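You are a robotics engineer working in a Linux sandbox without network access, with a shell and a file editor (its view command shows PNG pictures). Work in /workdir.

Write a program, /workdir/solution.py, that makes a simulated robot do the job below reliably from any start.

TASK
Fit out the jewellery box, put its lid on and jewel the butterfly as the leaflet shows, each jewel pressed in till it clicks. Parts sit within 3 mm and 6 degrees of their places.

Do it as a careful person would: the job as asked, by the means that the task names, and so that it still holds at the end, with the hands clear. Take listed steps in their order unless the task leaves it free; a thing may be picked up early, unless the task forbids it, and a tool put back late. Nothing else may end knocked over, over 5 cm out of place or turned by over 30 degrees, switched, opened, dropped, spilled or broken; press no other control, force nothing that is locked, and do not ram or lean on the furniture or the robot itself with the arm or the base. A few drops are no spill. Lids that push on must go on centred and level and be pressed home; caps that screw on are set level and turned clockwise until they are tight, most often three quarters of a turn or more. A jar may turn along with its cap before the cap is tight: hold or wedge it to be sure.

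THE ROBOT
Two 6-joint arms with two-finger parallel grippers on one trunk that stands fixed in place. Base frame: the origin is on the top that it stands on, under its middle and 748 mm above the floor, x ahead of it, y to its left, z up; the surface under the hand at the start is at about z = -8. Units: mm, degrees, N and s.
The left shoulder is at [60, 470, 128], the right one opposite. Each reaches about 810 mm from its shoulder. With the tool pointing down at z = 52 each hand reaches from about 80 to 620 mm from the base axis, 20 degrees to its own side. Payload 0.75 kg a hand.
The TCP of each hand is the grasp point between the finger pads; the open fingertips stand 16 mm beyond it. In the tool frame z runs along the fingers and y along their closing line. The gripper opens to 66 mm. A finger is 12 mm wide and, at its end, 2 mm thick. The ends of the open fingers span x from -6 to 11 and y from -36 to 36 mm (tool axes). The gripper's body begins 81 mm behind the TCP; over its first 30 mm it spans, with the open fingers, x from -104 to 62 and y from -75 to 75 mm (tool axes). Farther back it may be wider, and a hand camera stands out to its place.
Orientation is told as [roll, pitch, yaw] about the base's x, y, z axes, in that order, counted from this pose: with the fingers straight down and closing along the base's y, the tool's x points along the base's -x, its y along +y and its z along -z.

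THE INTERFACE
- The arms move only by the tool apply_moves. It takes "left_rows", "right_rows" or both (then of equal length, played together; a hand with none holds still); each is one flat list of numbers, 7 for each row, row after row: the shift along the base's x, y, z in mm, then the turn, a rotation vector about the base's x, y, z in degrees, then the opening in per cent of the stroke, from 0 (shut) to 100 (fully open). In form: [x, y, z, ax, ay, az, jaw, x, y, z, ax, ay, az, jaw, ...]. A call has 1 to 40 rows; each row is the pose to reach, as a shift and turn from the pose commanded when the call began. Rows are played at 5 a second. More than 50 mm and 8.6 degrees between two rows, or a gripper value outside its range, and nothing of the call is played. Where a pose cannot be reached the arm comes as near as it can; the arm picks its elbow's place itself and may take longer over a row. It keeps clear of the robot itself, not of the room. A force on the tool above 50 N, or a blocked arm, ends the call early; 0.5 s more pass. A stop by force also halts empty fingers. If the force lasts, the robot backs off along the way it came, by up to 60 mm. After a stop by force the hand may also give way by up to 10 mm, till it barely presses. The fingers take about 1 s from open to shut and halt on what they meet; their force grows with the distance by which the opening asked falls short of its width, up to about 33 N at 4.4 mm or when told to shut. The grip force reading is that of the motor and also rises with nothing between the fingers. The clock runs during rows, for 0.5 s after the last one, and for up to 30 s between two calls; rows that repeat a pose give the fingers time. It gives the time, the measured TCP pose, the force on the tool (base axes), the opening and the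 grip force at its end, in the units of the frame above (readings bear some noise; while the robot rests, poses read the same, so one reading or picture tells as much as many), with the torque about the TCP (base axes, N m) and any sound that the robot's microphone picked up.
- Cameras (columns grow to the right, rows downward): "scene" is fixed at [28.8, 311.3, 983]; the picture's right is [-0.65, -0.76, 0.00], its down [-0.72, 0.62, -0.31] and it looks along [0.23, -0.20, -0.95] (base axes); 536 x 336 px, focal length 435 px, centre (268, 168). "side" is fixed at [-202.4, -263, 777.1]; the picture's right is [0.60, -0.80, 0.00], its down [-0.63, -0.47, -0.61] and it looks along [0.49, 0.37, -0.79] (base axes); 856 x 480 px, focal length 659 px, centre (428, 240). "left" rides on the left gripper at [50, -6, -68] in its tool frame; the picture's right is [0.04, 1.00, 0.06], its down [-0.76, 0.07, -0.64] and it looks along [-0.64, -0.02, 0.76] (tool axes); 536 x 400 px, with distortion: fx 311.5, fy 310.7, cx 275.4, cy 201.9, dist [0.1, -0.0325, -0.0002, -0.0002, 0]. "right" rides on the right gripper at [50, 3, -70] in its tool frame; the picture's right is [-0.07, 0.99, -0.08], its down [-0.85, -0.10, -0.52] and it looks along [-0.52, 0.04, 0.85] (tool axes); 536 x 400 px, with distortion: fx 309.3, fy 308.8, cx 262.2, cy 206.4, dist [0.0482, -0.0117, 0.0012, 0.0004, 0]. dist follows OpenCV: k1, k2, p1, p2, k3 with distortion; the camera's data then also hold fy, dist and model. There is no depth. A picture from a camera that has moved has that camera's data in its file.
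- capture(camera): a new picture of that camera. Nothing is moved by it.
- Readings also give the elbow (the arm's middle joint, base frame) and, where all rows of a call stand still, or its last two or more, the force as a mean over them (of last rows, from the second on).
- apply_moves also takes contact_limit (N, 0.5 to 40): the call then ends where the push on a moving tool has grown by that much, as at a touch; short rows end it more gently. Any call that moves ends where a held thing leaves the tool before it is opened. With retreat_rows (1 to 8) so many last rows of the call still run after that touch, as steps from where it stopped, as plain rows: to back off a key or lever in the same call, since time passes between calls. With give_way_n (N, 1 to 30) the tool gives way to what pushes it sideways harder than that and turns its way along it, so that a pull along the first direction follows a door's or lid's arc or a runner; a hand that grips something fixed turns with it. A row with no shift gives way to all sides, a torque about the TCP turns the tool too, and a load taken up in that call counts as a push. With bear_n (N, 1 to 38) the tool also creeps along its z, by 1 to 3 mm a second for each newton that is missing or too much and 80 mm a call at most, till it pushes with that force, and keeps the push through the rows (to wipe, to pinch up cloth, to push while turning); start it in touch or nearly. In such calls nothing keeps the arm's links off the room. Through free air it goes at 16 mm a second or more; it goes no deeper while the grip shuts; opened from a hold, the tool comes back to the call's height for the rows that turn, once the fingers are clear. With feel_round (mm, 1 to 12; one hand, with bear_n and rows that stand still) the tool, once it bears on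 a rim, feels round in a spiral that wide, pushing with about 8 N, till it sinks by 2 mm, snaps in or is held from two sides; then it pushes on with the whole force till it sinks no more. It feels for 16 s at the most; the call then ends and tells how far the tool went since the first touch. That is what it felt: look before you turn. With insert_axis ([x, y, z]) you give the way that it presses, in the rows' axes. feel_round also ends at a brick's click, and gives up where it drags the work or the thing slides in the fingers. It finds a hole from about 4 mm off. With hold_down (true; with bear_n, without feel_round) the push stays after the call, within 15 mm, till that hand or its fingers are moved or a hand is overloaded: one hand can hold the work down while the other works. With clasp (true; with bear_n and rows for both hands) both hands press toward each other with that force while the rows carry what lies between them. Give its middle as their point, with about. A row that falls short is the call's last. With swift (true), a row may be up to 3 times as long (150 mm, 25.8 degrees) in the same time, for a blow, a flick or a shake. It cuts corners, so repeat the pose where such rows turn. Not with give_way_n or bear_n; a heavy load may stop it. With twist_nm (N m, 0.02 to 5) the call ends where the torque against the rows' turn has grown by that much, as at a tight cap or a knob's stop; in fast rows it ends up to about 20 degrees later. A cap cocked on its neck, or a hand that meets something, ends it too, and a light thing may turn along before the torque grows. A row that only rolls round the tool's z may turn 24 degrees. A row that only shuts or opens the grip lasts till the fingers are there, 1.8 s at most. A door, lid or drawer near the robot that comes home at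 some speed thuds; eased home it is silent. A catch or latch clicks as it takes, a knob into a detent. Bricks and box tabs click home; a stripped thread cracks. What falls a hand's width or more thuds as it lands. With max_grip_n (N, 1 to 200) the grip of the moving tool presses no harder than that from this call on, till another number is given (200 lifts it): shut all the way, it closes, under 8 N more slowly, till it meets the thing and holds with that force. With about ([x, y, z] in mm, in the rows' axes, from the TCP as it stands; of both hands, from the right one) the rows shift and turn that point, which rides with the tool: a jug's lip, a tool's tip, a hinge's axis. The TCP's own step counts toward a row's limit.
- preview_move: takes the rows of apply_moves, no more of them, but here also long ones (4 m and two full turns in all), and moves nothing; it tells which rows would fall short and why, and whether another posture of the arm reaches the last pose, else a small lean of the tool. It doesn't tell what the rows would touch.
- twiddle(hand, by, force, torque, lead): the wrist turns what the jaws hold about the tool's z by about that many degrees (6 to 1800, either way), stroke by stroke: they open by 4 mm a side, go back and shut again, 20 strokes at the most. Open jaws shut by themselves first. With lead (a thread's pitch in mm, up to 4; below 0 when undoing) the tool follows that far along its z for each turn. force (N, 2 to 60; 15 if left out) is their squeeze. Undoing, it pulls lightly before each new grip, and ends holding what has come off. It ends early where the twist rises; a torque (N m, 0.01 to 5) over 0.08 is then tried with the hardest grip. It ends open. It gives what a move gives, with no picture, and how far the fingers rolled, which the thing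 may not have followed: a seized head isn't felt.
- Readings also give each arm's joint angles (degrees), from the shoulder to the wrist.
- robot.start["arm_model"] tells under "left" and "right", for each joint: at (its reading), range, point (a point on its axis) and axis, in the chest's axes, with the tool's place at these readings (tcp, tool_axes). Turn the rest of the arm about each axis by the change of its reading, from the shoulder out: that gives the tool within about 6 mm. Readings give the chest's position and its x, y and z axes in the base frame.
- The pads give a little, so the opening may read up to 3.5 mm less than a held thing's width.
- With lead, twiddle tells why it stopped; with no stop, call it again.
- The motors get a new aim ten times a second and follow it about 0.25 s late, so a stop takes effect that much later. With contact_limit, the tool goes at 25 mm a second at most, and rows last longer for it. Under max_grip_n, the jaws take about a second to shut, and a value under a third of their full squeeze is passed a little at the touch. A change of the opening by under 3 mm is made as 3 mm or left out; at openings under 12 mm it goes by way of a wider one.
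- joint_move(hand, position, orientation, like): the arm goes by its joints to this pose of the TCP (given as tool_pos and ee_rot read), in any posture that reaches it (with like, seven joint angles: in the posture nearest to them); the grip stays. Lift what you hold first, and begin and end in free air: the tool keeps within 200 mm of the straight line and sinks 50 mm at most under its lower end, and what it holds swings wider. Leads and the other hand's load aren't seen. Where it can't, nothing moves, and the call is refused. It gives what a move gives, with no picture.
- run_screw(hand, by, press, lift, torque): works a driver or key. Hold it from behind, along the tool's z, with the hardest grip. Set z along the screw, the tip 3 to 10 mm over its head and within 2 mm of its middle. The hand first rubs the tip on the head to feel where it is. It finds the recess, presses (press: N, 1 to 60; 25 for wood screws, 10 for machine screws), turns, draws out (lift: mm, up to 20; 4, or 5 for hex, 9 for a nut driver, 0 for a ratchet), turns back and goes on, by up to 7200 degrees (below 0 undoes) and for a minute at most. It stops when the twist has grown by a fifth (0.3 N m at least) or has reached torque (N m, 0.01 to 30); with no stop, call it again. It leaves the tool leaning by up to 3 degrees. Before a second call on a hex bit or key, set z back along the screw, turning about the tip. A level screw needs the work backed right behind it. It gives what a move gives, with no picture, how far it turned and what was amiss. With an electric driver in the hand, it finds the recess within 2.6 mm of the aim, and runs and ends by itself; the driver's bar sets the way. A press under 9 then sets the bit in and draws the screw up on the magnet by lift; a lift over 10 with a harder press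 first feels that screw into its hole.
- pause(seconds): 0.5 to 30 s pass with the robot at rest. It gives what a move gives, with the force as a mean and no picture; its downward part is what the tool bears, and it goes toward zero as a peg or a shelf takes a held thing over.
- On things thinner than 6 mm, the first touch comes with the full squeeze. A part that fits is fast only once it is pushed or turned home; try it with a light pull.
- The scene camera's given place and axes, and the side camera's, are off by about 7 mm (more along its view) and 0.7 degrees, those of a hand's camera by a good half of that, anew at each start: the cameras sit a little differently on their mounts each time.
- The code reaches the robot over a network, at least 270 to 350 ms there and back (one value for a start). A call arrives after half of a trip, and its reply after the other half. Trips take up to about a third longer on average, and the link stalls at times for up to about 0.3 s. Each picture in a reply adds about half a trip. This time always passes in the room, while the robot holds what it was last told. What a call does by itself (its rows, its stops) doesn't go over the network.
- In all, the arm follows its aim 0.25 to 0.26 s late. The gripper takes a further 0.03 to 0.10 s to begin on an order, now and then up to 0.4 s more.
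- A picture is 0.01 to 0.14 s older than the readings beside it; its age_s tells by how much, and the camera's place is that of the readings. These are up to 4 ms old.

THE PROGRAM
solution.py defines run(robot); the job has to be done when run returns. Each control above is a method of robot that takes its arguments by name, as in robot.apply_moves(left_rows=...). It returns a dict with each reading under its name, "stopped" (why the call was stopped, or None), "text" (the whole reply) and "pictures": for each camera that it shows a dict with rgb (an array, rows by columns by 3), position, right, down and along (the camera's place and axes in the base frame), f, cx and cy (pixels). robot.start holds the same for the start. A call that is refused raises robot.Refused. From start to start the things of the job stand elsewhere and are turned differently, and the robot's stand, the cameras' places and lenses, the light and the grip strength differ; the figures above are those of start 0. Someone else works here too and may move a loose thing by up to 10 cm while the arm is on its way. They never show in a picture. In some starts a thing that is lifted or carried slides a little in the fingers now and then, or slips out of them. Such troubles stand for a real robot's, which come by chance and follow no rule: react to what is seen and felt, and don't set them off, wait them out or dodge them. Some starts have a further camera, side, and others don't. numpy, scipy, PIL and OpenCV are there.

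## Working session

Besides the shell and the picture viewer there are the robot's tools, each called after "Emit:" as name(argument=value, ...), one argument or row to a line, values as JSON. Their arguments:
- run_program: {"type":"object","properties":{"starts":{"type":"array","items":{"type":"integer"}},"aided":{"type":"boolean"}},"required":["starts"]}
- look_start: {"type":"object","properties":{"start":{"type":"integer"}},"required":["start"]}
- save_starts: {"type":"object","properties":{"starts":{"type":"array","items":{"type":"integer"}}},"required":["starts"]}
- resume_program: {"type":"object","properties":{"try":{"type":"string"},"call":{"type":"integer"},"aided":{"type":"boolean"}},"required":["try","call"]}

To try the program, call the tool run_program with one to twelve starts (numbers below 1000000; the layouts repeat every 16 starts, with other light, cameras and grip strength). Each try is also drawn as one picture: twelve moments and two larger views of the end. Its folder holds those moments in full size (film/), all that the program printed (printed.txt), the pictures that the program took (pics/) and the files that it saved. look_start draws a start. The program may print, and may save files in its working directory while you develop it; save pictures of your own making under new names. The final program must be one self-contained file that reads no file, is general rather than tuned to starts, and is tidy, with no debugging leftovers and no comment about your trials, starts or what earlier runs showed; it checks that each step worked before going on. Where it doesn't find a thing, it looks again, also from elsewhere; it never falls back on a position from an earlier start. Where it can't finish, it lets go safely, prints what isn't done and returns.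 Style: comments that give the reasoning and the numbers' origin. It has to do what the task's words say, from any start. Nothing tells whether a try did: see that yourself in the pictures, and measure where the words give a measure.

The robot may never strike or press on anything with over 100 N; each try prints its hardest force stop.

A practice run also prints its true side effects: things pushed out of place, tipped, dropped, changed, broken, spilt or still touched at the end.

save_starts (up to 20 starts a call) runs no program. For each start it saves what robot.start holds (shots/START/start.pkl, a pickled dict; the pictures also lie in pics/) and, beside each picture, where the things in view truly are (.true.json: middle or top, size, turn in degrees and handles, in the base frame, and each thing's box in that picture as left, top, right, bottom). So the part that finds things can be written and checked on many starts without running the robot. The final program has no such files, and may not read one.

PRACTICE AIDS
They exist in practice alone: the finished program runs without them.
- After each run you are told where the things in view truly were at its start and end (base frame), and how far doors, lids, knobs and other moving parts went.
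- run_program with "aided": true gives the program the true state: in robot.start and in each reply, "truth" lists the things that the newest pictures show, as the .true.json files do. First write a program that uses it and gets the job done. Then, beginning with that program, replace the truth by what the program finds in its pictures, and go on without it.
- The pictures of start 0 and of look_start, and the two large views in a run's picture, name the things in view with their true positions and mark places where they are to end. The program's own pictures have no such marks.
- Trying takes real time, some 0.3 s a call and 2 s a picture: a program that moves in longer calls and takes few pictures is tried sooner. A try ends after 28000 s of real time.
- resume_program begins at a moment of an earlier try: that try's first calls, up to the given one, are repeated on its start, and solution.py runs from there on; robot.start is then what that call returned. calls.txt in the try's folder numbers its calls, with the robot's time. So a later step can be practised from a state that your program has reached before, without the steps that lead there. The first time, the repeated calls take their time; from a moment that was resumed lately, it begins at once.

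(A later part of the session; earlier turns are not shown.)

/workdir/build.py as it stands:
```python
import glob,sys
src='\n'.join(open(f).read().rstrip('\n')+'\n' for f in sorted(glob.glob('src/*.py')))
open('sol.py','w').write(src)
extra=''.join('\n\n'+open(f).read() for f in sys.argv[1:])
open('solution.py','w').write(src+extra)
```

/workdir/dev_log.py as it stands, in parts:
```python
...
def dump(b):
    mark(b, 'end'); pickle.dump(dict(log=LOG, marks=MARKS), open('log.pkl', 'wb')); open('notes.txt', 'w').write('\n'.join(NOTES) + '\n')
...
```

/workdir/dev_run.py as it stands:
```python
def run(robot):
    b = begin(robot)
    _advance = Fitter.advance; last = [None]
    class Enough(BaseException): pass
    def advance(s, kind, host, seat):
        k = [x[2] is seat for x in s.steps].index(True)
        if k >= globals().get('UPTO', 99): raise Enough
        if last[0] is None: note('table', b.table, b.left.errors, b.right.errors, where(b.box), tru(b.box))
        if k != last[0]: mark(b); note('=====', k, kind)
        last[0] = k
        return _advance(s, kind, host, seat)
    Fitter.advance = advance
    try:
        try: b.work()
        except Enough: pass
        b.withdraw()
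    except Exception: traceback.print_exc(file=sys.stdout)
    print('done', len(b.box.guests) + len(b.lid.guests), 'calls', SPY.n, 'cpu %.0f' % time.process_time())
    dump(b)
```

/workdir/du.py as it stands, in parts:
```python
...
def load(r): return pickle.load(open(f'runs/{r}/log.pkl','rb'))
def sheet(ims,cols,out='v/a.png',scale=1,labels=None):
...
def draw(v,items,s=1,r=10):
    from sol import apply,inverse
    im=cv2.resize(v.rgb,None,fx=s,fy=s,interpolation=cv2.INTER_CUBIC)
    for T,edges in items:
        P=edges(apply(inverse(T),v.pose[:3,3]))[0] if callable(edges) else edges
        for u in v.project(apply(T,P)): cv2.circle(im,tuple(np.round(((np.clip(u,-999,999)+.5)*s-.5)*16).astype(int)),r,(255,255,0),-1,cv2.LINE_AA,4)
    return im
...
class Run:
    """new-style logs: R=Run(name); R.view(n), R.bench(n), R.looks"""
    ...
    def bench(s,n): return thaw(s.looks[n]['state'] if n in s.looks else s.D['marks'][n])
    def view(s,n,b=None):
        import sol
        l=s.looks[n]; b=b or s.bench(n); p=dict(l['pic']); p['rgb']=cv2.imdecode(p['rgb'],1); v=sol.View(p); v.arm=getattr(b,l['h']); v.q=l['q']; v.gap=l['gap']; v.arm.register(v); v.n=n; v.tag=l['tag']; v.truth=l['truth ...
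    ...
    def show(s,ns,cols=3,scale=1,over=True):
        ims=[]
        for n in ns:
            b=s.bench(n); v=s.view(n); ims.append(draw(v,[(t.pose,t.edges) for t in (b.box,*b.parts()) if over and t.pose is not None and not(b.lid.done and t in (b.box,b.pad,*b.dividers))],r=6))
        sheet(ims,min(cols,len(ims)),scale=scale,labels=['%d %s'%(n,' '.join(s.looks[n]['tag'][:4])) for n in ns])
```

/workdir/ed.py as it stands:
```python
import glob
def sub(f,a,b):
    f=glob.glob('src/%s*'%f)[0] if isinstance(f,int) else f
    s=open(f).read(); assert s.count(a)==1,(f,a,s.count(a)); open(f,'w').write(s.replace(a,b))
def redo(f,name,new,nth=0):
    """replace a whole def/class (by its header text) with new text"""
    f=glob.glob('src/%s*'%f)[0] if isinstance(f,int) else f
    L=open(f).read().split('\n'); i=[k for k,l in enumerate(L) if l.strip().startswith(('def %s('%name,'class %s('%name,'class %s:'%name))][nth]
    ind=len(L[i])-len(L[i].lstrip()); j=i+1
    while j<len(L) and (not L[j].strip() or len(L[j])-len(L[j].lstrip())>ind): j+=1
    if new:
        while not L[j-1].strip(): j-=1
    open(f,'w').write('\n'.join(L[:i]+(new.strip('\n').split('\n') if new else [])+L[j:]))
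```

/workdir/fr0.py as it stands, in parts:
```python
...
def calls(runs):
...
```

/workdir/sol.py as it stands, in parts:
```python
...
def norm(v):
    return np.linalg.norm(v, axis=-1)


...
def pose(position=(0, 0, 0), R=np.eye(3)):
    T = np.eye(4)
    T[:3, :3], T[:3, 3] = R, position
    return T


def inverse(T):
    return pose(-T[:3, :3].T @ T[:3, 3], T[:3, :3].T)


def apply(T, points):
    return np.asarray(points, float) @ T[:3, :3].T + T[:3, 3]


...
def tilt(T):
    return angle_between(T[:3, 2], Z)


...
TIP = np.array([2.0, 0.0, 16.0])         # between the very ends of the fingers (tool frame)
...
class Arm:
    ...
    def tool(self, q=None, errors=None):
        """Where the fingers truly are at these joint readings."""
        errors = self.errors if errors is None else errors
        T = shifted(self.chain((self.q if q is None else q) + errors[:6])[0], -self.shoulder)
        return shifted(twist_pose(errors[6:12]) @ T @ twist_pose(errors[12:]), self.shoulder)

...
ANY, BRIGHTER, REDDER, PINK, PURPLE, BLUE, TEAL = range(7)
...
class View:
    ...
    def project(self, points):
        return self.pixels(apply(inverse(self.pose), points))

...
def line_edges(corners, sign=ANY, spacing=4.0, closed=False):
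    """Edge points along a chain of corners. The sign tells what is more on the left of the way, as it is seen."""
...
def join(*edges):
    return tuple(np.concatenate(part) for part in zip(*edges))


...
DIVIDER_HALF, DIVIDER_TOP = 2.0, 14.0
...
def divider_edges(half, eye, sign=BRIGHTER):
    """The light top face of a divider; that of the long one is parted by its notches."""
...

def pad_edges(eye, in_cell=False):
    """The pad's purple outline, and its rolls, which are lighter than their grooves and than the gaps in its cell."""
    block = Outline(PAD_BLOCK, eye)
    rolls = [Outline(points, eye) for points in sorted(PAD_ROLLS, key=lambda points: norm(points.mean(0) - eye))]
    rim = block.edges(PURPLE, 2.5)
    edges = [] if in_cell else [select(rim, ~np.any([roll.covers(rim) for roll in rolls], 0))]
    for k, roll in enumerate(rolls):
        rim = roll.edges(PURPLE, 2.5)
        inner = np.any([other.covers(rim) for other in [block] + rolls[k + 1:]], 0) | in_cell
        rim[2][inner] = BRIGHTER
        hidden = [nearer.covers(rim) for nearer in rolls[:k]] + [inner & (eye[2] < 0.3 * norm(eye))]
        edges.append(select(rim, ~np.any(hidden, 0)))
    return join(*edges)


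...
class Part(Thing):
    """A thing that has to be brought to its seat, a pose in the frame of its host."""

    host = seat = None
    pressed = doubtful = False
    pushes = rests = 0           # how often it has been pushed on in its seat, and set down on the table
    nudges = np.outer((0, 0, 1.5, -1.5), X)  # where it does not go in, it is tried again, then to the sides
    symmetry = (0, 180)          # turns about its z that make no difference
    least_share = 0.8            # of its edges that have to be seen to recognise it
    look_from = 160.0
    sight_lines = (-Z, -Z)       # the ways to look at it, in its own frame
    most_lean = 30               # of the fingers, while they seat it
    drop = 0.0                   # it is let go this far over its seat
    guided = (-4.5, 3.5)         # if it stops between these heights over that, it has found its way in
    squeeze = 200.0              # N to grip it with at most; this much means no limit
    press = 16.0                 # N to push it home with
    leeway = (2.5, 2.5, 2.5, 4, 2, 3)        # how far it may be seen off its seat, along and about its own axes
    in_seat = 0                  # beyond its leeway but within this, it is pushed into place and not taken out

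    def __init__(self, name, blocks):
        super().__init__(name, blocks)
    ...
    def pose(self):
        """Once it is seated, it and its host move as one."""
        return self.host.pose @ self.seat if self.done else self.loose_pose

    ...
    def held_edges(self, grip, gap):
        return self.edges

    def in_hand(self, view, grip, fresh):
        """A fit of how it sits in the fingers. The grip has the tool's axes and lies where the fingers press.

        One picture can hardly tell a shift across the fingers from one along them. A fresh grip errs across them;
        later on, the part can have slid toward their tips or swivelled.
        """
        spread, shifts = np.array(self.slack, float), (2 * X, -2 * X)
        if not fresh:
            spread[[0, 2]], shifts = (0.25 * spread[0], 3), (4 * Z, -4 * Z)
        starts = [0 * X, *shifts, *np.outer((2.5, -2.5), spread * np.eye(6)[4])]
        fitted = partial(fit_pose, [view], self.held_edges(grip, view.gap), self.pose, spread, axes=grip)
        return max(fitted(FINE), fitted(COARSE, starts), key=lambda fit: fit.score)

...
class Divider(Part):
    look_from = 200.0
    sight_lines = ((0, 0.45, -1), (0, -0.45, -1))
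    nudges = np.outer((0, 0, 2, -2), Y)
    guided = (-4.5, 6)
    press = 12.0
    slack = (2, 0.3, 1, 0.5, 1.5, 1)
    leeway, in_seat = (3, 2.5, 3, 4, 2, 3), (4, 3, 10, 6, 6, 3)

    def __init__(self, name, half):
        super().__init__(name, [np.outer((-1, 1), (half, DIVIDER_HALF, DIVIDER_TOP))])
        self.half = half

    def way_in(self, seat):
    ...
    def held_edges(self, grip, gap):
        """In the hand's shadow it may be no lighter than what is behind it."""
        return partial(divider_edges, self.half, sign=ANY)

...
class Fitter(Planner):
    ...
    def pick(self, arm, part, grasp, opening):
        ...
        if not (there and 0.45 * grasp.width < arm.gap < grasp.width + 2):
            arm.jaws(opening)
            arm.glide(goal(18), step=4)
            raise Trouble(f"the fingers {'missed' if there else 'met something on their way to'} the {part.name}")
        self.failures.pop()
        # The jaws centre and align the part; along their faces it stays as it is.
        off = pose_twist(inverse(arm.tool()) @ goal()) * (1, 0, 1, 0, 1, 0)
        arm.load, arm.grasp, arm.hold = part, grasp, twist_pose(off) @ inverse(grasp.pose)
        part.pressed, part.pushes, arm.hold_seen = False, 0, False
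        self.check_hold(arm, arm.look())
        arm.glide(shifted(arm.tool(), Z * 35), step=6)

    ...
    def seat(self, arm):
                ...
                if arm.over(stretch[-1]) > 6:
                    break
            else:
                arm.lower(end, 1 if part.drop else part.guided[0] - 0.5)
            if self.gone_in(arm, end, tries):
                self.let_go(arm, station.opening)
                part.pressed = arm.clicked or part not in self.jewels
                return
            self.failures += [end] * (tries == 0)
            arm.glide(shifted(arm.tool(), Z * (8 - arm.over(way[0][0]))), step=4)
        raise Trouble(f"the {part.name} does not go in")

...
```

View /workdir/v/a.png

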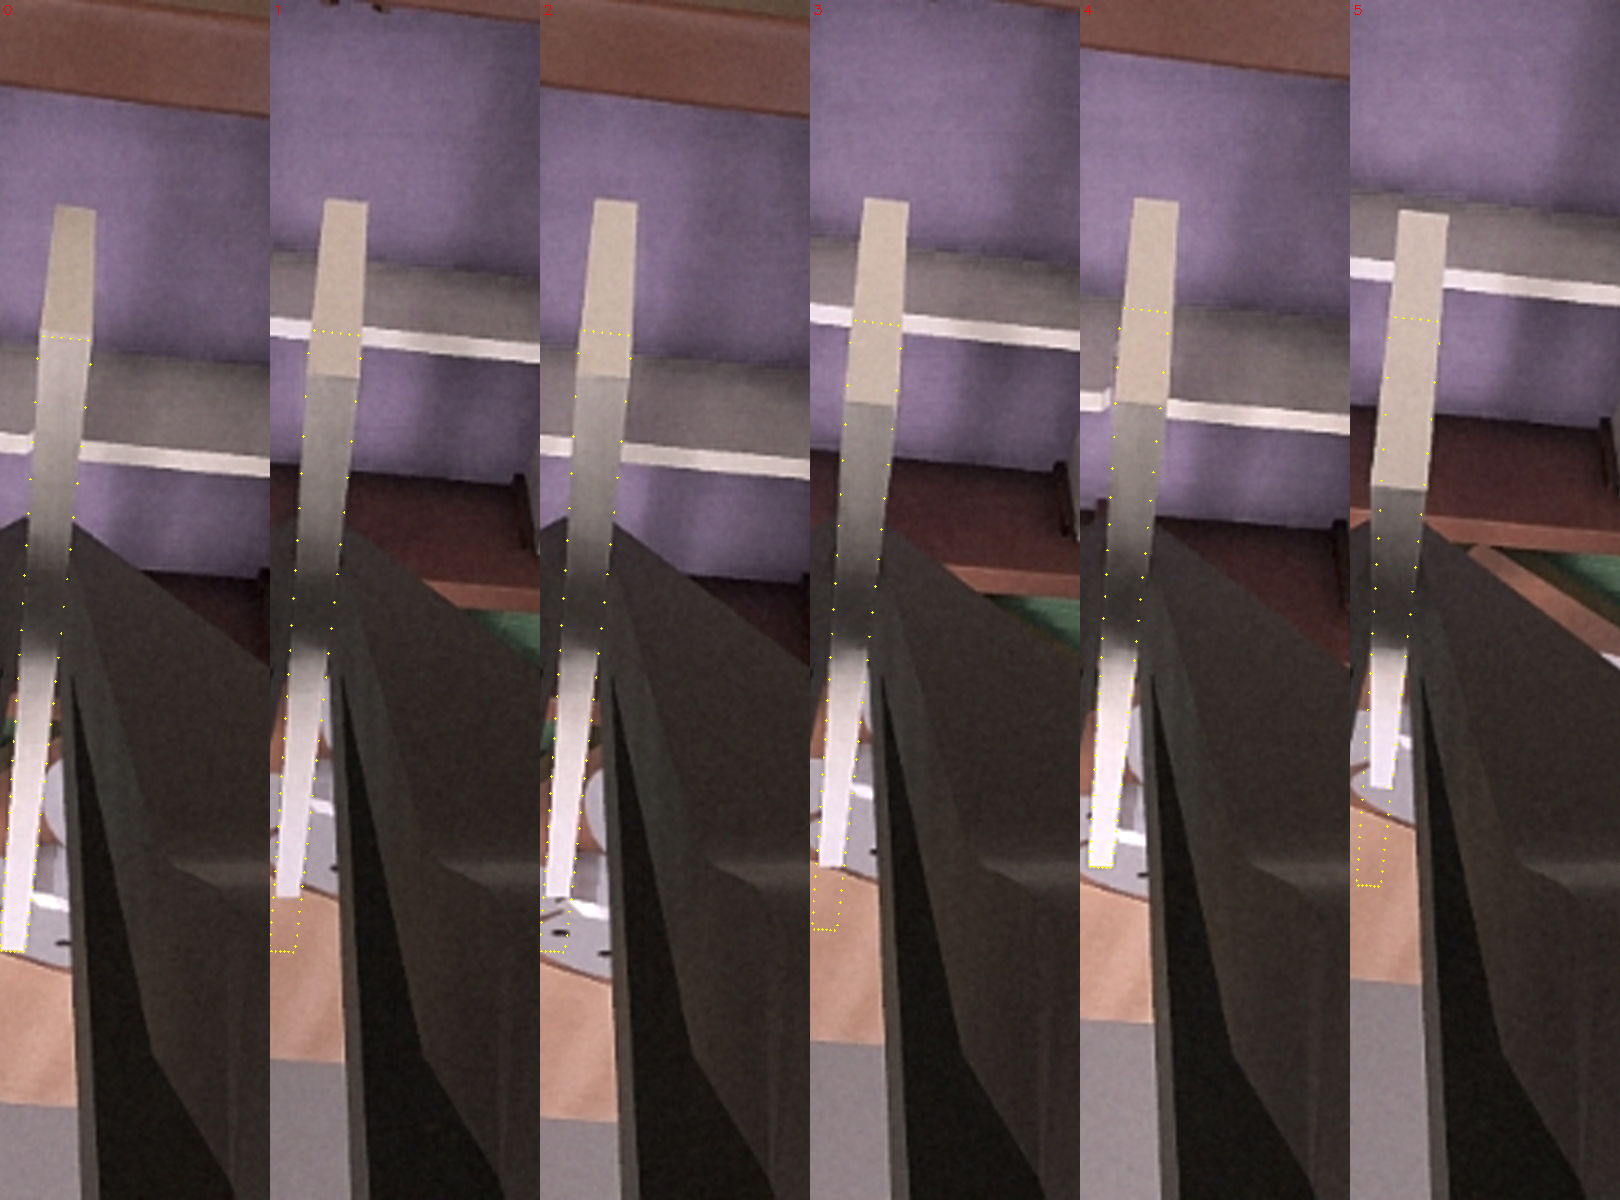

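```bash
cd /workdir && export OMP_NUM_THREADS=1 && python3 - <<'E'
import du,pickle,glob,cv2,numpy as np,sol
from sol import *
out=[]
for run in sorted(glob.glob('runs/037_*')+glob.glob('runs/033_*')):
    R=du.Run(run[5:]); seq=None; prev=0
    for n,l in R.looks.items():
        if n>700: break
        if l['tag'][0] not in('pick','aim','set_down'): continue
        b=R.bench(n); a=getattr(b,l['h'])
        if not isinstance(a.load,Divider): continue
        if l['tag'][0]=='pick': seq=[]; out.append((run[5:],seq))
        missed=any('gone_in' in R.calls[k]['tag'] for k in range(prev,n) if k in R.calls) and len(seq)>0
        seq.append((n,missed,l)); prev=n
pickle.dump(out,open('dholds.pkl','wb')); print(len(out))
E
python3 - <<'E'
from ed import *
sub(40,'''def pad_edges(eye''','''def held_divider_edges(half, eye):
    """In the hand's shadow it may be no lighter than what is behind it. The face of an end shows how it is turned."""
    outline = np.array([(1, -1, 1), (1, -1, -1), (1, 1, -1), (1, 1, 1)])
    corners = outline * (half * np.sign(eye[0]), DIVIDER_HALF + 0.1, DIVIDER_TOP)
    end = [line_edges(corners[k:k + 2], ANY, 0.7 if k % 2 else 7) for k in range(3) if abs(eye[0]) > half + 5]
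    return join(divider_edges(half, eye, ANY), *end)


def pad_edges(eye''')
sub(45,'''        """In the hand's shadow it may be no lighter than what is behind it."""
        return partial(divider_edges, self.half, sign=ANY)''','''        return partial(held_divider_edges, self.half)''')
sub(45,'''    pressed = doubtful = False
''','''    pressed = doubtful = missed = False
''')
sub(45,'''    drop = 0.0                   # it is''','''    swivel = 0.0                 # degrees by which it may turn in the fingers when it misses its seat
    drop = 0.0                   # it is''')
sub(45,'''        starts = [0 * X, *shifts, *np.outer((2.5, -2.5), spread * np.eye(6)[4])]
''','''        spread[4] += self.swivel * self.missed
        starts = [0 * X, *shifts, *np.outer((2.5, 1.2, -1.2, -2.5), spread * np.eye(6)[4])]
''')
sub(45,'''    guided = (-4.5, 6)
''','''    swivel = 7.0
    guided = (-4.5, 6)
''')
sub(80,"part.pressed, part.pushes, arm.hold_seen = False, 0, False","part.pushes, part.pressed, part.missed, arm.hold_seen = 0, False, False, False")
sub(80,'''            self.failures += [end] * (tries == 0)
''','''            self.failures += [end] * (tries == 0)
            part.missed = True
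''')
E
python3 build.py dev_log.py dev_run.py; cat > t101.py <<'E'
import du,pickle,cv2,numpy as np,sol,sys
from sol import *
mode=sys.argv[1]
if mode=='old':
    Divider.held_edges=lambda s,g,gap: partial(divider_edges,s.half,sign=ANY); Divider.swivel=0
E={}
for run,seq in pickle.load(open('dholds.pkl','rb')):
    R=du.Run.__new__(du.Run); R.looks={n:l for n,_,l in seq}; hold=None; miss=False; seen=False; o=[]
    for n,missed,l in seq:
        b=R.bench(n); v=R.view(n,b); a=v.arm; p=a.load; miss|=missed; p.missed=miss
        if hold is not None: a.hold=hold
        a.hold_seen=seen; p.pose=a.tool()@a.hold
        grip=inverse(a.hold) @ pose(TIP - 4 * Z); fit=p.in_hand(v,grip,not seen)
        if fit.share>0.68: p.pose=fit.pose; a.hold=inverse(a.tool())@fit.pose; seen=True
        hold=a.hold
        t=min([t for t in l['truth'] if p.name in t['name']],key=lambda t:norm(t['centre']-p.pose[:3,3]))
        dz=p.pose[2,3]-t['centre'][2]
        if not o: dz0=dz
        o.append('%s%.2f t%.1f/%d z%.1f'%('*'*miss,fit.share,tilt(p.pose),t['tilt'],dz-dz0))
        if len(o)>1: E.setdefault((p.name,miss),[]).append((tilt(p.pose)-t['tilt'],dz-dz0))
    if miss or len(sys.argv)>2: print(run,p.name[:5],apply(a.grasp.pose,TIP)[0].round(),a.grasp.lean,' | '.join(o))
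for k,e in E.items(): print(k,len(e),np.mean(e,0),np.std(e,0),np.abs(e).max(0))
E
(python3 t101.py old > o0.txt 2>&1 &); python3 t101.py new > o1.txt 2>&1; sleep 3; cat o0.txt o1.txt
```

```text
79
033_start208 short -22.0 -10 0.92 t0.7/0 z0.0 | 0.82 t0.2/2 z-3.7 | 0.61 t0.3/2 z-3.5 | *0.47 t0.5/27 z-17.2 | *0.47 t0.3/27 z-17.4 | *0.51 t4.1/22 z-17.2
033_start209 long  0.0 20 0.97 t1.4/0 z0.0 | 0.86 t3.2/4 z-0.1 | 0.95 t3.0/4 z-0.3 | *0.95 t3.3/7 z1.1 | *0.95 t3.7/7 z0.9
033_start211 long  0.0 0 0.96 t0.5/0 z0.0 | 0.91 t3.5/4 z-0.0 | 0.91 t3.2/4 z0.7 | *0.83 t0.2/3 z-4.1 | *0.86 t1.6/4 z1.8 | *0.57 t1.7/18 z-1.4 | *0.55 t1.7/18 z-1.4 | *0.69 t2.9/15 z-2.9
037_start225 short -22.0 -10 1.00 t0.3/0 z0.0 | 1.00 t4.7/4 z0.7 | 0.98 t4.0/3 z-0.3 | *1.00 t8.5/8 z-0.1 | *1.00 t4.7/4 z-0.5
037_start233 short -22.0 -10 1.00 t0.5/0 z0.0 | 1.00 t3.8/4 z0.5 | 1.00 t4.8/4 z-0.4 | *0.67 t4.0/4 z2.0 | *0.83 t3.3/4 z-1.5 | *0.84 t0.4/7 z-8.6 | *0.73 t5.2/3 z-4.6 | *0.46 t4.0/16 z-0.8 | *0.64 t4.1/16 z-1.1 | *0.56 t0.2/19 z-1.8
037_start234 short -22.0 0 1.00 t0.4/0 z0.0 | 1.00 t4.6/4 z-1.2 | 0.94 t5.7/3 z0.3 | *0.60 t4.0/18 z1.4 | *0.62 t3.9/18 z0.6 | *0.35 t0.2/22 z0.7
037_start234 short -22.0 0 0.98 t0.5/0 z0.0 | 1.00 t4.4/4 z-0.6 | 1.00 t4.5/3 z-1.1 | *0.81 t4.0/2 z-2.8 | *0.93 t3.0/2 z-3.5 | *0.55 t4.2/17 z1.7 | *0.59 t4.1/17 z1.5 | *0.38 t0.4/26 z4.1
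037_start234 short 28.0 0 1.00 t0.1/0 z0.0 | 1.00 t4.3/4 z-0.2 | 1.00 t4.3/4 z-0.4 | *1.00 t4.2/2 z-2.7 | *1.00 t3.9/2 z-3.1 | *0.83 t3.9/12 z-11.9 | *0.78 t3.7/12 z-11.3
037_start234 short 16.0 20 1.00 t22.2/22 z0.0 | 1.00 t4.1/4 z-0.6 | 1.00 t4.3/4 z-1.2 | *0.77 t3.4/18 z-7.7 | *0.74 t4.0/17 z-4.8 | *0.74 t3.5/18 z-7.2 | *0.81 t3.9/18 z-4.7 | *0.71 t4.4/18 z-2.3 | *0.84 t4.2/18 z-3.4 | *0.68 t0.5/23 z-3.1
('long divider', False) 50 [-0.45  0.25] [0.91 0.47] [3.16 1.32]
('short divider', False) 108 [ 0.54 -0.3 ] [0.73 0.86] [2.73 3.71]
('short divider', True) 31 [-10.78  -4.11] [8.96 5.66] [26.7  17.38]
('long divider', True) 7 [-8.12 -0.88] [6.02 2.05] [16.34  4.14]
033_start208 short -22.0 -10 0.90 t0.6/0 z0.0 | 0.83 t0.2/2 z-3.5 | 0.69 t0.9/2 z-2.5 | *0.74 t27.6/27 z-2.1 | *0.81 t29.2/27 z-3.2 | *0.82 t28.5/22 z-0.7
033_start209 long  0.0 20 0.97 t1.4/0 z0.0 | 0.86 t3.2/4 z-0.1 | 0.95 t3.0/4 z-0.3 | *0.95 t8.7/7 z0.2 | *0.90 t8.6/7 z-0.1
033_start211 long  0.0 0 0.96 t0.5/0 z0.0 | 0.91 t3.5/4 z-0.0 | 0.91 t3.2/4 z0.7 | *0.76 t9.2/3 z-7.9 | *0.82 t10.5/4 z-8.1 | *0.84 t15.4/18 z-7.2 | *0.84 t13.6/18 z-6.8 | *0.80 t7.5/15 z-6.1
037_start225 short -22.0 -10 1.00 t0.6/0 z0.0 | 1.00 t4.6/4 z1.4 | 0.98 t3.9/3 z0.3 | *1.00 t8.9/8 z-0.1 | *1.00 t4.9/4 z-0.3
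037_start233 short -22.0 -10 1.00 t0.6/0 z0.0 | 1.00 t3.8/4 z0.8 | 1.00 t4.7/4 z-0.1 | *0.98 t3.4/4 z-0.3 | *0.98 t3.3/4 z-0.8 | *1.00 t6.8/7 z-0.9 | *0.95 t1.6/3 z2.2 | *1.00 t15.1/16 z-0.3 | *1.00 t15.0/16 z-0.7 | *1.00 t18.9/19 z-1.1
037_start234 short -22.0 0 1.00 t0.5/0 z0.0 | 1.00 t4.5/4 z-1.0 | 0.95 t5.2/3 z0.8 | *0.95 t16.7/18 z-0.5 | *0.98 t17.6/18 z-2.3 | *0.89 t21.8/22 z-1.6
037_start234 short -22.0 0 0.98 t0.4/0 z0.0 | 1.00 t4.2/4 z-0.4 | 1.00 t4.1/3 z-0.7 | *0.89 t2.3/2 z-1.5 | *0.92 t1.4/2 z-2.4 | *0.93 t14.3/17 z-1.7 | *0.91 t15.0/17 z-1.2 | *0.85 t29.2/26 z-1.0
037_start234 short 28.0 0 1.00 t0.1/0 z0.0 | 1.00 t4.3/4 z-0.2 | 1.00 t4.3/4 z-0.4 | *1.00 t4.3/2 z-2.8 | *1.00 t2.6/2 z-2.0 | *0.92 t6.4/12 z-2.9 | *1.00 t12.0/12 z-1.1
037_start234 short 16.0 20 1.00 t22.2/22 z0.0 | 1.00 t4.1/4 z-0.6 | 1.00 t4.3/4 z-1.2 | *0.90 t1.7/18 z-4.4 | *1.00 t15.6/17 z-2.5 | *1.00 t16.5/18 z-2.5 | *0.97 t16.2/18 z-1.8 | *1.00 t16.2/18 z-2.2 | *1.00 t16.4/18 z-2.6 | *1.00 t21.5/23 z-1.7
('long divider', False) 50 [-0.45  0.25] [0.91 0.47] [3.16 1.32]
('short divider', False) 108 [0.54 0.03] [0.65 1.03] [2.46 5.22]
('short divider', True) 31 [-0.84 -1.52] [3.47 1.2 ] [16.28  4.4 ]
('long divider', True) 7 [ 0.22 -5.15] [4.9  3.35] [7.48 8.15]
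```

```bash
cd /workdir && export OMP_NUM_THREADS=1 && python3 t101.py new all | grep -E "z-?[2-9]\.[0-9]" | cut -c1-130; cat > t102.py <<'E'
import du,pickle,cv2,numpy as np,sol,sys
from sol import *
ims=[]
S=pickle.load(open('dholds.pkl','rb'))
for arg in sys.argv[1:]:
  name,k,ks=arg.split(':')
  run,seq=[s for s in S if s[0].endswith(name)][int(k)]
  R=du.Run.__new__(du.Run); R.looks={n:l for n,_,l in seq}; hold=None; miss=False; seen=False; o=[]
  for i,(n,missed,l) in enumerate(seq):
        b=R.bench(n); v=R.view(n,b); a=v.arm; p=a.load; miss|=missed; p.missed=miss
        if hold is not None: a.hold=hold
        a.hold_seen=seen; p.pose=a.tool()@a.hold
        grip=inverse(a.hold) @ pose(TIP - 4 * Z); fit=p.in_hand(v,grip,not seen)
        if fit.share>0.68: p.pose=fit.pose; a.hold=inverse(a.tool())@fit.pose; seen=True
        hold=a.hold
        if str(i) in ks:
            u=int(v.project(apply(a.tool(),TIP))[0]*3)
            ims.append(du.draw(v,[(p.pose,p.held_edges(0,0))],s=3,r=14)[:,u-90:u+90])
du.sheet(ims,len(ims))
E
python3 t102.py 208:2:012 211:0:0235 209:0:13
```

```text
033_start208 short -22.0 -10 0.90 t0.6/0 z0.0 | 0.83 t0.2/2 z-3.5 | 0.69 t0.9/2 z-2.5 | *0.74 t27.6/27 z-2.1 | *0.81 t29.2/27 z-3.
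033_start208 short 16.0 0 1.00 t0.3/1 z0.0 | 0.89 t5.4/7 z1.2 | 0.73 t5.7/7 z2.9
033_start211 long  0.0 0 0.96 t0.5/0 z0.0 | 0.91 t3.5/4 z-0.0 | 0.91 t3.2/4 z0.7 | *0.76 t9.2/3 z-7.9 | *0.82 t10.5/4 z-8.1 | *0.8
037_start227 short -22.0 0 1.00 t0.7/0 z0.0 | 0.92 t6.4/4 z3.3 | 0.97 t5.2/3 z1.7
037_start229 short -22.0 0 0.91 t0.5/1 z0.0 | 0.94 t1.0/0 z1.7 | 0.89 t3.6/2 z5.2
037_start233 short -22.0 -10 1.00 t0.6/0 z0.0 | 1.00 t3.8/4 z0.8 | 1.00 t4.7/4 z-0.1 | *0.98 t3.4/4 z-0.3 | *0.98 t3.3/4 z-0.8 | *
037_start234 short -22.0 0 1.00 t0.5/0 z0.0 | 1.00 t4.5/4 z-1.0 | 0.95 t5.2/3 z0.8 | *0.95 t16.7/18 z-0.5 | *0.98 t17.6/18 z-2.3 |
037_start234 short -22.0 0 0.98 t0.4/0 z0.0 | 1.00 t4.2/4 z-0.4 | 1.00 t4.1/3 z-0.7 | *0.89 t2.3/2 z-1.5 | *0.92 t1.4/2 z-2.4 | *0
037_start234 short 28.0 0 1.00 t0.1/0 z0.0 | 1.00 t4.3/4 z-0.2 | 1.00 t4.3/4 z-0.4 | *1.00 t4.3/2 z-2.8 | *1.00 t2.6/2 z-2.0 | *0.
037_start234 short 16.0 20 1.00 t22.2/22 z0.0 | 1.00 t4.1/4 z-0.6 | 1.00 t4.3/4 z-1.2 | *0.90 t1.7/18 z-4.4 | *1.00 t15.6/17 z-2.5
037_start234 short -22.0 -20 1.00 t0.3/0 z0.0 | 0.91 t3.5/1 z2.0 | 1.00 t2.8/2 z-0.7
```

View /workdir/v/a.png

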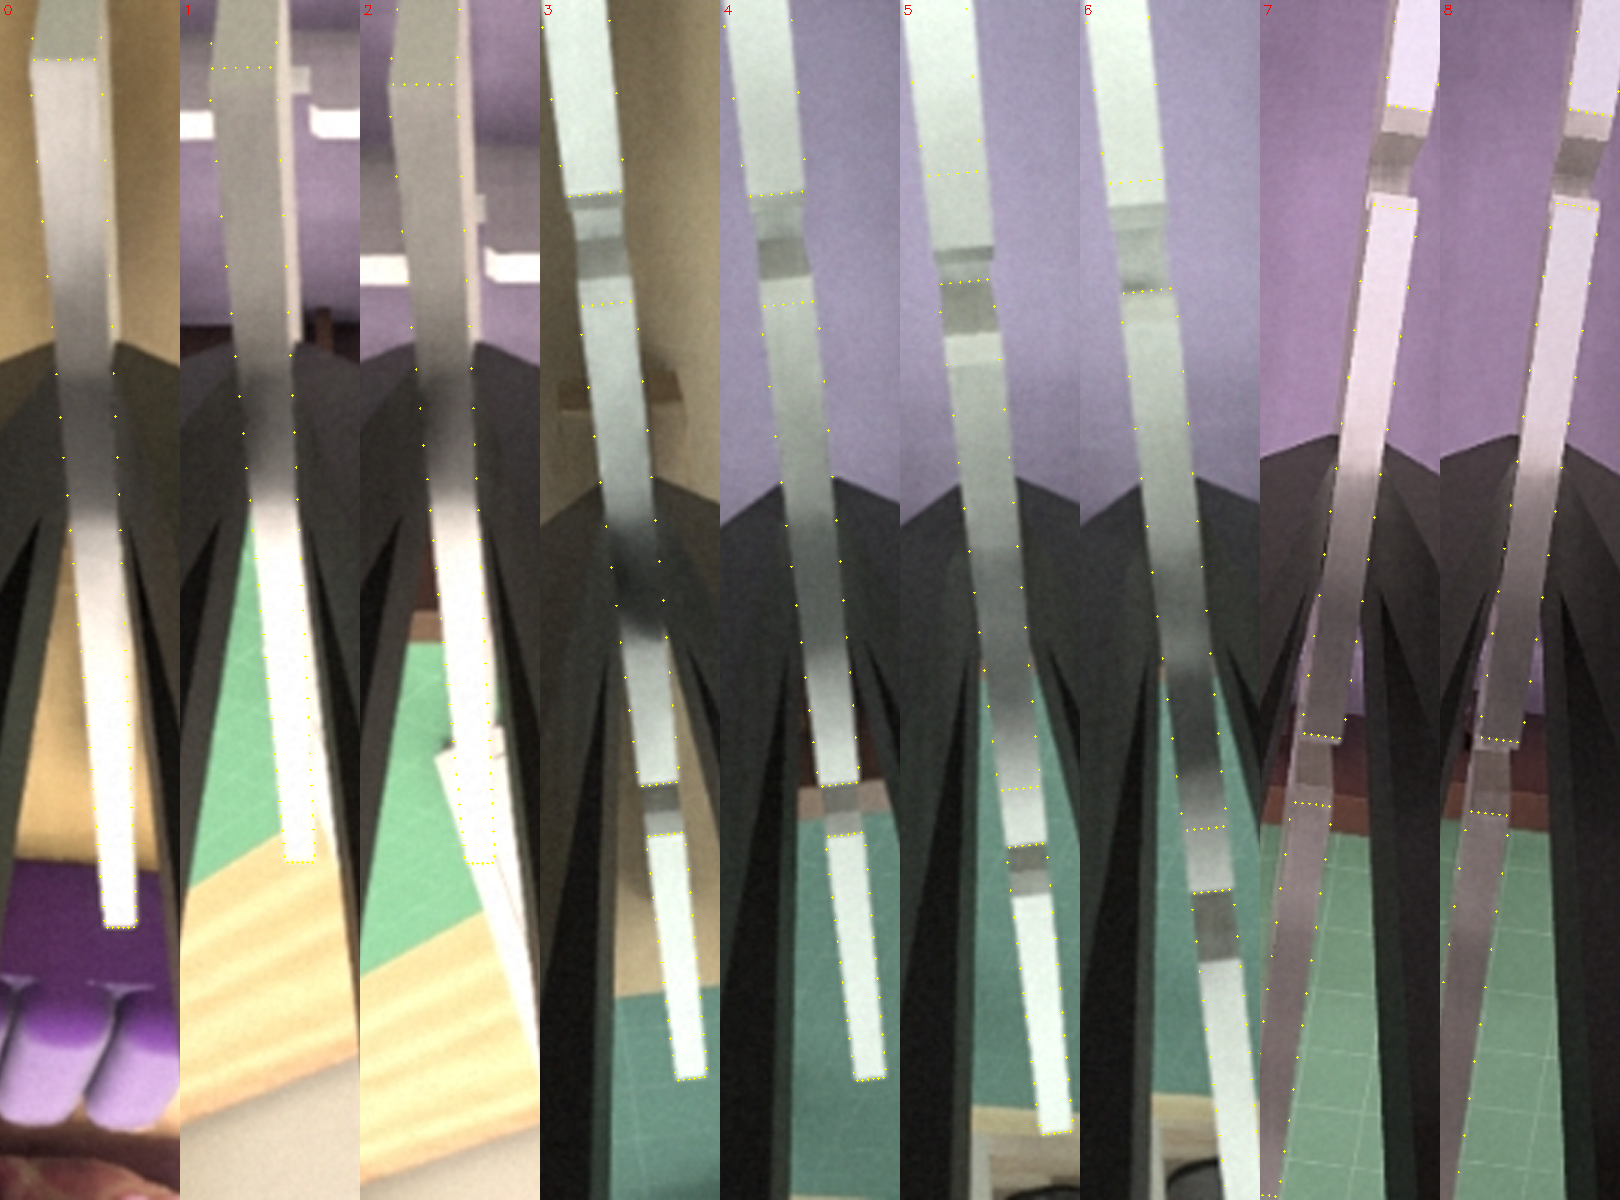

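```bash
cd /workdir && export OMP_NUM_THREADS=1 && python3 t101.py old all | grep -E "22[79] short|234 short -22.0 -20" | cut -c1-130;python3 t101.py new all | grep -E "22[79] short" | cut -c1-130;  python3 t102.py 227:1:01 227:2:01 229:1:012 229:2:012
```

```text
037_start227 short -22.0 0 1.00 t0.6/0 z0.0 | 0.98 t4.9/4 z0.1 | 1.00 t4.3/3 z-0.4
037_start227 short -22.0 0 1.00 t0.6/0 z0.0 | 1.00 t4.4/3 z0.2 | 0.96 t4.7/3 z0.5
037_start229 short -22.0 0 0.96 t0.3/0 z0.0 | 0.98 t4.0/4 z0.7 | 0.90 t3.8/5 z1.0
037_start229 short -22.0 0 0.92 t0.3/1 z0.0 | 0.98 t2.1/0 z0.1 | 0.94 t3.0/2 z-1.0
037_start234 short -22.0 -20 1.00 t0.3/0 z0.0 | 0.89 t3.4/1 z2.0 | 1.00 t2.9/2 z-0.8
037_start227 short -22.0 0 1.00 t0.7/0 z0.0 | 0.92 t6.4/4 z3.3 | 0.97 t5.2/3 z1.7
037_start227 short -22.0 0 0.97 t1.0/0 z0.0 | 0.97 t4.3/3 z0.6 | 0.91 t4.6/3 z1.0
037_start229 short -22.0 0 0.92 t0.4/0 z0.0 | 0.95 t4.7/4 z0.0 | 0.89 t5.0/5 z-0.1
037_start229 short -22.0 0 0.91 t0.5/1 z0.0 | 0.94 t1.0/0 z1.7 | 0.89 t3.6/2 z5.2
```

View /workdir/v/a.png

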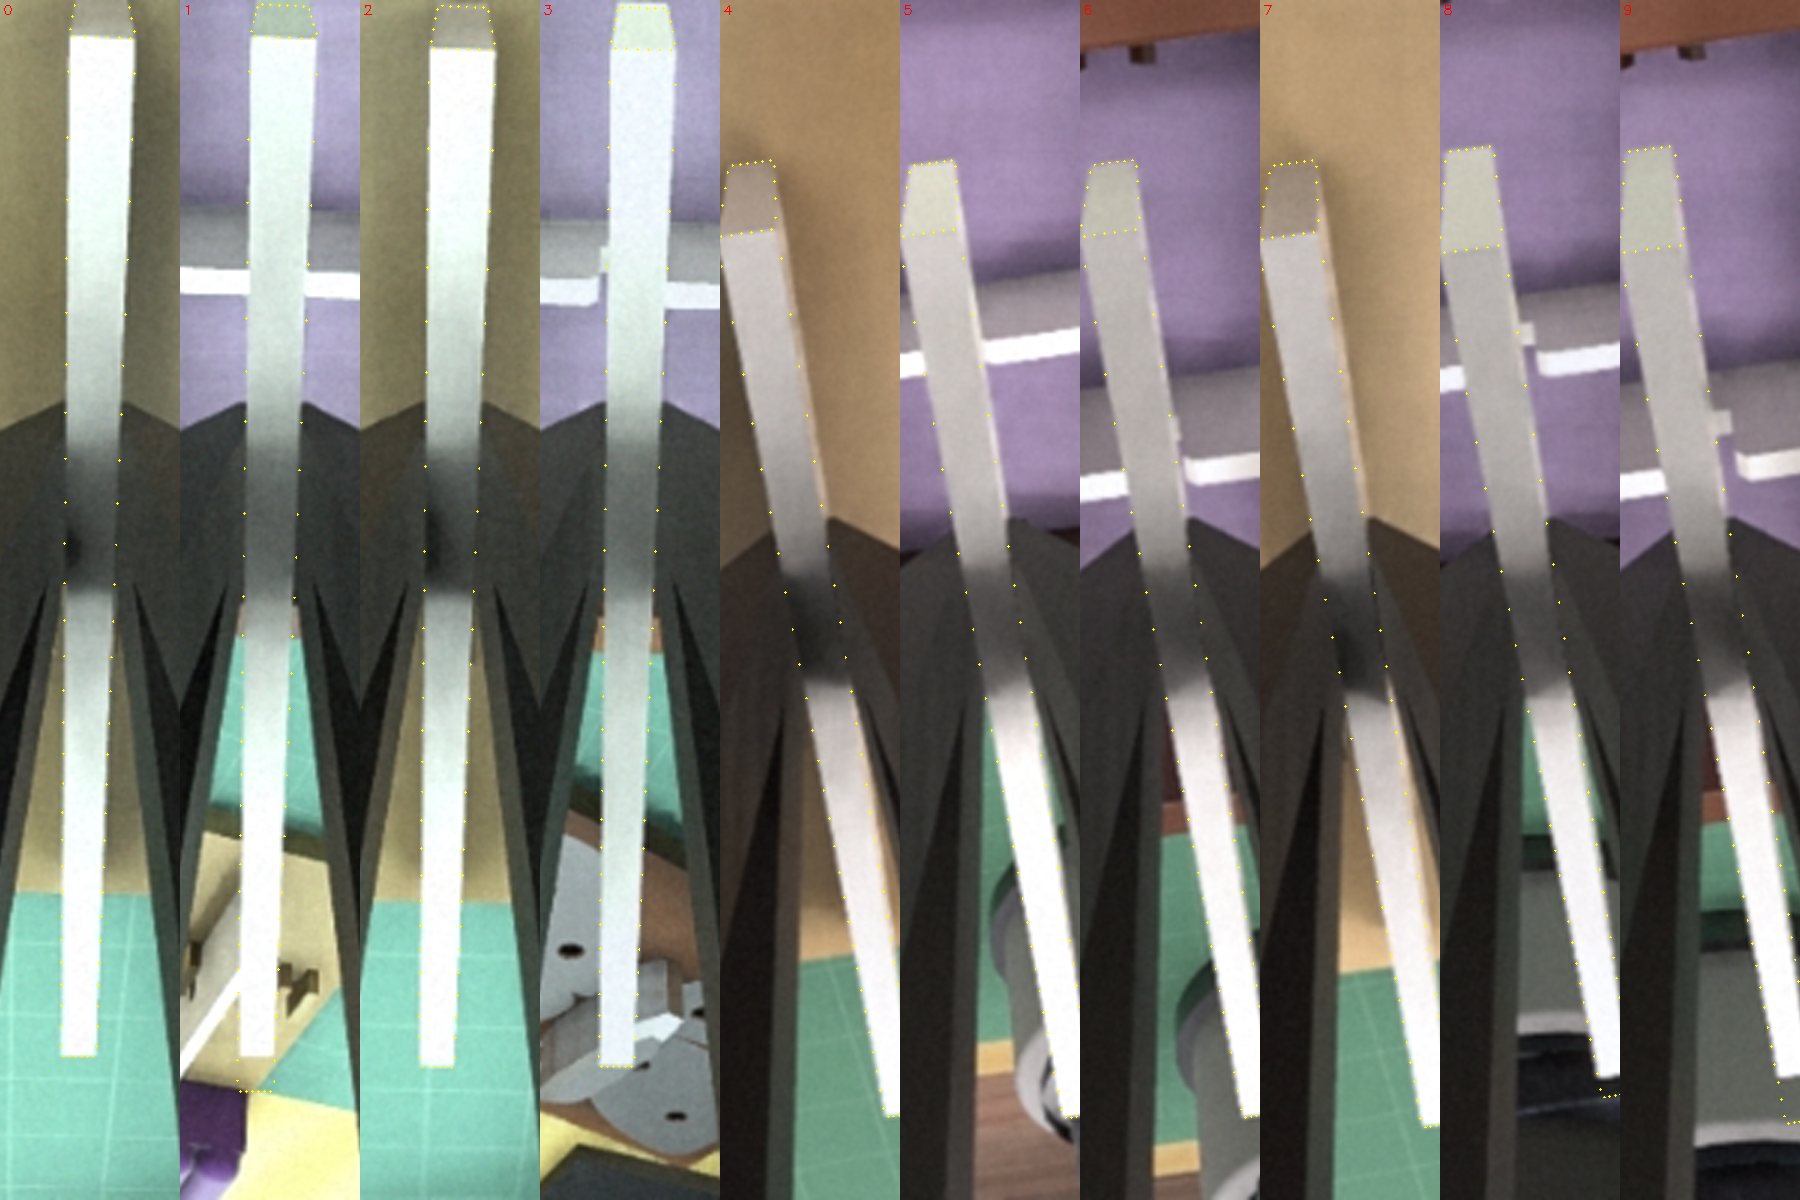

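```bash
cd /workdir && export OMP_NUM_THREADS=1 && cat > t103.py <<'E'
import du,pickle,cv2,numpy as np,sol,sys
from sol import *
S=pickle.load(open('dholds.pkl','rb'))
_fe=sol.fit_edges; show=[0]
def fe(t,c,r,s=None):
    f=_fe(t,c,r,s)
    if show[0]: print('   ',s,'->',f.values,f.found,round(f.share,2),round(f.score,1))
    return f
sol.fit_edges=fe
for arg in sys.argv[1:]:
  name,k,ks=arg.split(':')
  run,seq=[s for s in S if s[0].endswith(name)][int(k)]
  R=du.Run.__new__(du.Run); R.looks={n:l for n,_,l in seq}; hold=None; miss=False; seen=False; o=[]
  for i,(n,missed,l) in enumerate(seq):
        b=R.bench(n); v=R.view(n,b); a=v.arm; p=a.load; miss|=missed; p.missed=miss
        if hold is not None: a.hold=hold
        a.hold_seen=seen; p.pose=a.tool()@a.hold; show[0]=str(i) in ks
        if show[0]: print(arg,i)
        grip=inverse(a.hold) @ pose(TIP - 4 * Z); fit=p.in_hand(v,grip,not seen)
        if fit.share>0.68: p.pose=fit.pose; a.hold=inverse(a.tool())@fit.pose; seen=True
        hold=a.hold
E
python3 t103.py 229:2:012 227:1:01 211:0:3
```

```text
229:2:012 0
    [0. 0. 0. 0. 0. 0.] -> [-0.29 -0.05  0.47 -0.17 -0.22  0.17] 59 0.91 58.6
    [0. 0. 0. 0. 0. 0.] -> [-0.29 -0.06  0.48 -0.17 -0.22  0.17] 57 0.88 56.5
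    [2. 0. 0. 0. 0. 0.] -> [-0.29 -0.05  0.47 -0.17 -0.22  0.17] 59 0.91 58.6
    [-2. -0. -0.  0.  0.  0.] -> [-0.29 -0.05  0.47 -0.17 -0.22  0.17] 58 0.89 57.6
    [0.   0.   0.   0.   3.75 0.  ] -> [-0.29 -0.06  0.48 -0.17 -0.22  0.17] 57 0.88 56.5
    [0.  0.  0.  0.  1.8 0. ] -> [-0.29 -0.06  0.48 -0.17 -0.22  0.17] 57 0.88 56.5
    [-0.  -0.  -0.  -0.  -1.8 -0. ] -> [-0.29 -0.05  0.48 -0.17 -0.22  0.17] 57 0.88 56.5
    [-0.   -0.   -0.   -0.   -3.75 -0.  ] -> [-0.29 -0.05  0.47 -0.17 -0.22  0.18] 58 0.89 57.6
229:2:012 1
    [0. 0. 0. 0. 0. 0.] -> [ 0.34  0.23 -1.25  0.35  3.66 -0.04] 60 0.94 52.4
    [0. 0. 0. 0. 0. 0.] -> [ 0.34  0.23 -1.24  0.35  3.66 -0.04] 60 0.94 52.4
    [0. 0. 4. 0. 0. 0.] -> [ 0.34  0.23 -1.24  0.35  3.66 -0.04] 60 0.94 52.4
    [-0. -0. -4.  0.  0.  0.] -> [ 0.34  0.23 -1.25  0.35  3.66 -0.04] 60 0.94 52.4
    [0.   0.   0.   0.   3.75 0.  ] -> [ 0.34  0.23 -1.25  0.35  3.66 -0.04] 60 0.94 52.4
    [0.  0.  0.  0.  1.8 0. ] -> [ 0.34  0.23 -1.25  0.34  3.66 -0.04] 60 0.94 52.4
    [-0.  -0.  -0.  -0.  -1.8 -0. ] -> [ 0.34  0.23 -1.24  0.35  3.66 -0.04] 60 0.94 52.4
    [-0.   -0.   -0.   -0.   -3.75 -0.  ] -> [ 0.34  0.23 -1.24  0.35  3.66 -0.04] 60 0.94 52.4
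229:2:012 2
    [0. 0. 0. 0. 0. 0.] -> [-0.33 -0.15  2.01  0.02  0.55  0.01] 54 0.87 52.7
    [0. 0. 0. 0. 0. 0.] -> [-0.33 -0.15  2.01  0.02  0.54  0.01] 54 0.87 52.7
    [0. 0. 4. 0. 0. 0.] -> [-0.33 -0.15  2.01  0.02  0.54  0.01] 54 0.87 52.7
    [-0. -0. -4.  0.  0.  0.] -> [ 0.56  0.18 -3.07  0.34 -0.5  -0.02] 56 0.88 52.8
    [0.   0.   0.   0.   3.75 0.  ] -> [-0.33 -0.15  2.01  0.02  0.55  0.01] 54 0.87 52.7
    [0.  0.  0.  0.  1.8 0. ] -> [-0.33 -0.15  2.01  0.02  0.55  0.01] 54 0.87 52.7
    [-0.  -0.  -0.  -0.  -1.8 -0. ] -> [ 0.56  0.18 -3.08  0.35 -0.51 -0.02] 57 0.89 53.7
    [-0.   -0.   -0.   -0.   -3.75 -0.  ] -> [ 0.56  0.18 -3.08  0.34 -0.51 -0.02] 57 0.89 53.7
227:1:01 0
    [0. 0. 0. 0. 0. 0.] -> [-0.24  0.    0.54  0.04 -0.45 -0.01] 60 1.0 59.6
    [0. 0. 0. 0. 0. 0.] -> [-0.24  0.    0.54  0.04 -0.45 -0.01] 60 1.0 59.6
    [2. 0. 0. 0. 0. 0.] -> [-0.24  0.    0.54  0.04 -0.45 -0.01] 60 1.0 59.6
    [-2. -0. -0.  0.  0.  0.] -> [-0.24  0.    0.54  0.04 -0.45 -0.01] 60 1.0 59.6
    [0.   0.   0.   0.   3.75 0.  ] -> [-0.24  0.    0.54  0.04 -0.45 -0.01] 60 1.0 59.6
    [0.  0.  0.  0.  1.8 0. ] -> [-0.24  0.    0.54  0.04 -0.45 -0.01] 60 1.0 59.6
    [-0.  -0.  -0.  -0.  -1.8 -0. ] -> [-0.24  0.    0.54  0.04 -0.45 -0.01] 60 1.0 59.6
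    [-0.   -0.   -0.   -0.   -3.75 -0.  ] -> [-0.24  0.    0.53  0.04 -0.45 -0.01] 60 1.0 59.6
227:1:01 1
    [0. 0. 0. 0. 0. 0.] -> [-0.14 -0.01  0.52 -0.04 -0.36  0.17] 58 0.98 57.8
    [0. 0. 0. 0. 0. 0.] -> [-0.1  -0.01 -1.92  0.01 -1.94  0.19] 59 0.89 56.8
    [0. 0. 4. 0. 0. 0.] -> [-0.14 -0.01  0.52 -0.04 -0.36  0.17] 58 0.98 57.8
    [-0. -0. -4.  0.  0.  0.] -> [-0.11 -0.01 -1.88  0.02 -1.97  0.19] 57 0.92 54.8
    [0.   0.   0.   0.   3.75 0.  ] -> [-0.14 -0.01  0.52 -0.04 -0.36  0.17] 58 0.98 57.8
    [0.  0.  0.  0.  1.8 0. ] -> [-0.06 -0.01 -2.07  0.01 -1.83  0.19] 59 0.94 57.0
    [-0.  -0.  -0.  -0.  -1.8 -0. ] -> [-0.08 -0.01 -2.01  0.01 -1.88  0.19] 61 0.92 58.9
    [-0.   -0.   -0.   -0.   -3.75 -0.  ] -> [-0.11 -0.01 -1.88  0.02 -1.98  0.19] 57 0.92 54.8
211:0:3 3
    [0. 0. 0. 0. 0. 0.] -> [-0.23 -0.04  1.48 -0.01 -6.5  -0.06] 54 0.76 52.9
    [0. 0. 0. 0. 0. 0.] -> [-0.23 -0.04  1.49 -0.01 -6.5  -0.06] 54 0.76 52.9
    [0. 0. 4. 0. 0. 0.] -> [ 0.58 -0.06  4.59 -0.02 -5.34 -0.11] 43 0.63 38.9
    [-0. -0. -4.  0.  0.  0.] -> [-1.7   0.04 -7.02  0.01  0.65  0.04] 67 0.96 49.9
    [ 0.    0.    0.    0.   21.25  0.  ] -> [ 0.29  0.25  3.25  0.05 17.99 -0.69] 47 0.68 39.8
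    [ 0.   0.   0.   0.  10.2  0. ] -> [-0.09 -0.07  1.43 -0.01 12.15  0.3 ] 39 0.57 36.5
    [ -0.   -0.   -0.   -0.  -10.2  -0. ] -> [ -0.67  -0.13   4.4   -0.05 -13.88  -0.17] 51 0.74 44.1
    [ -0.    -0.    -0.    -0.   -21.25  -0.  ] -> [-0.26 -0.03 -0.67 -0.03 -9.77 -0.08] 54 0.76 52.3
```

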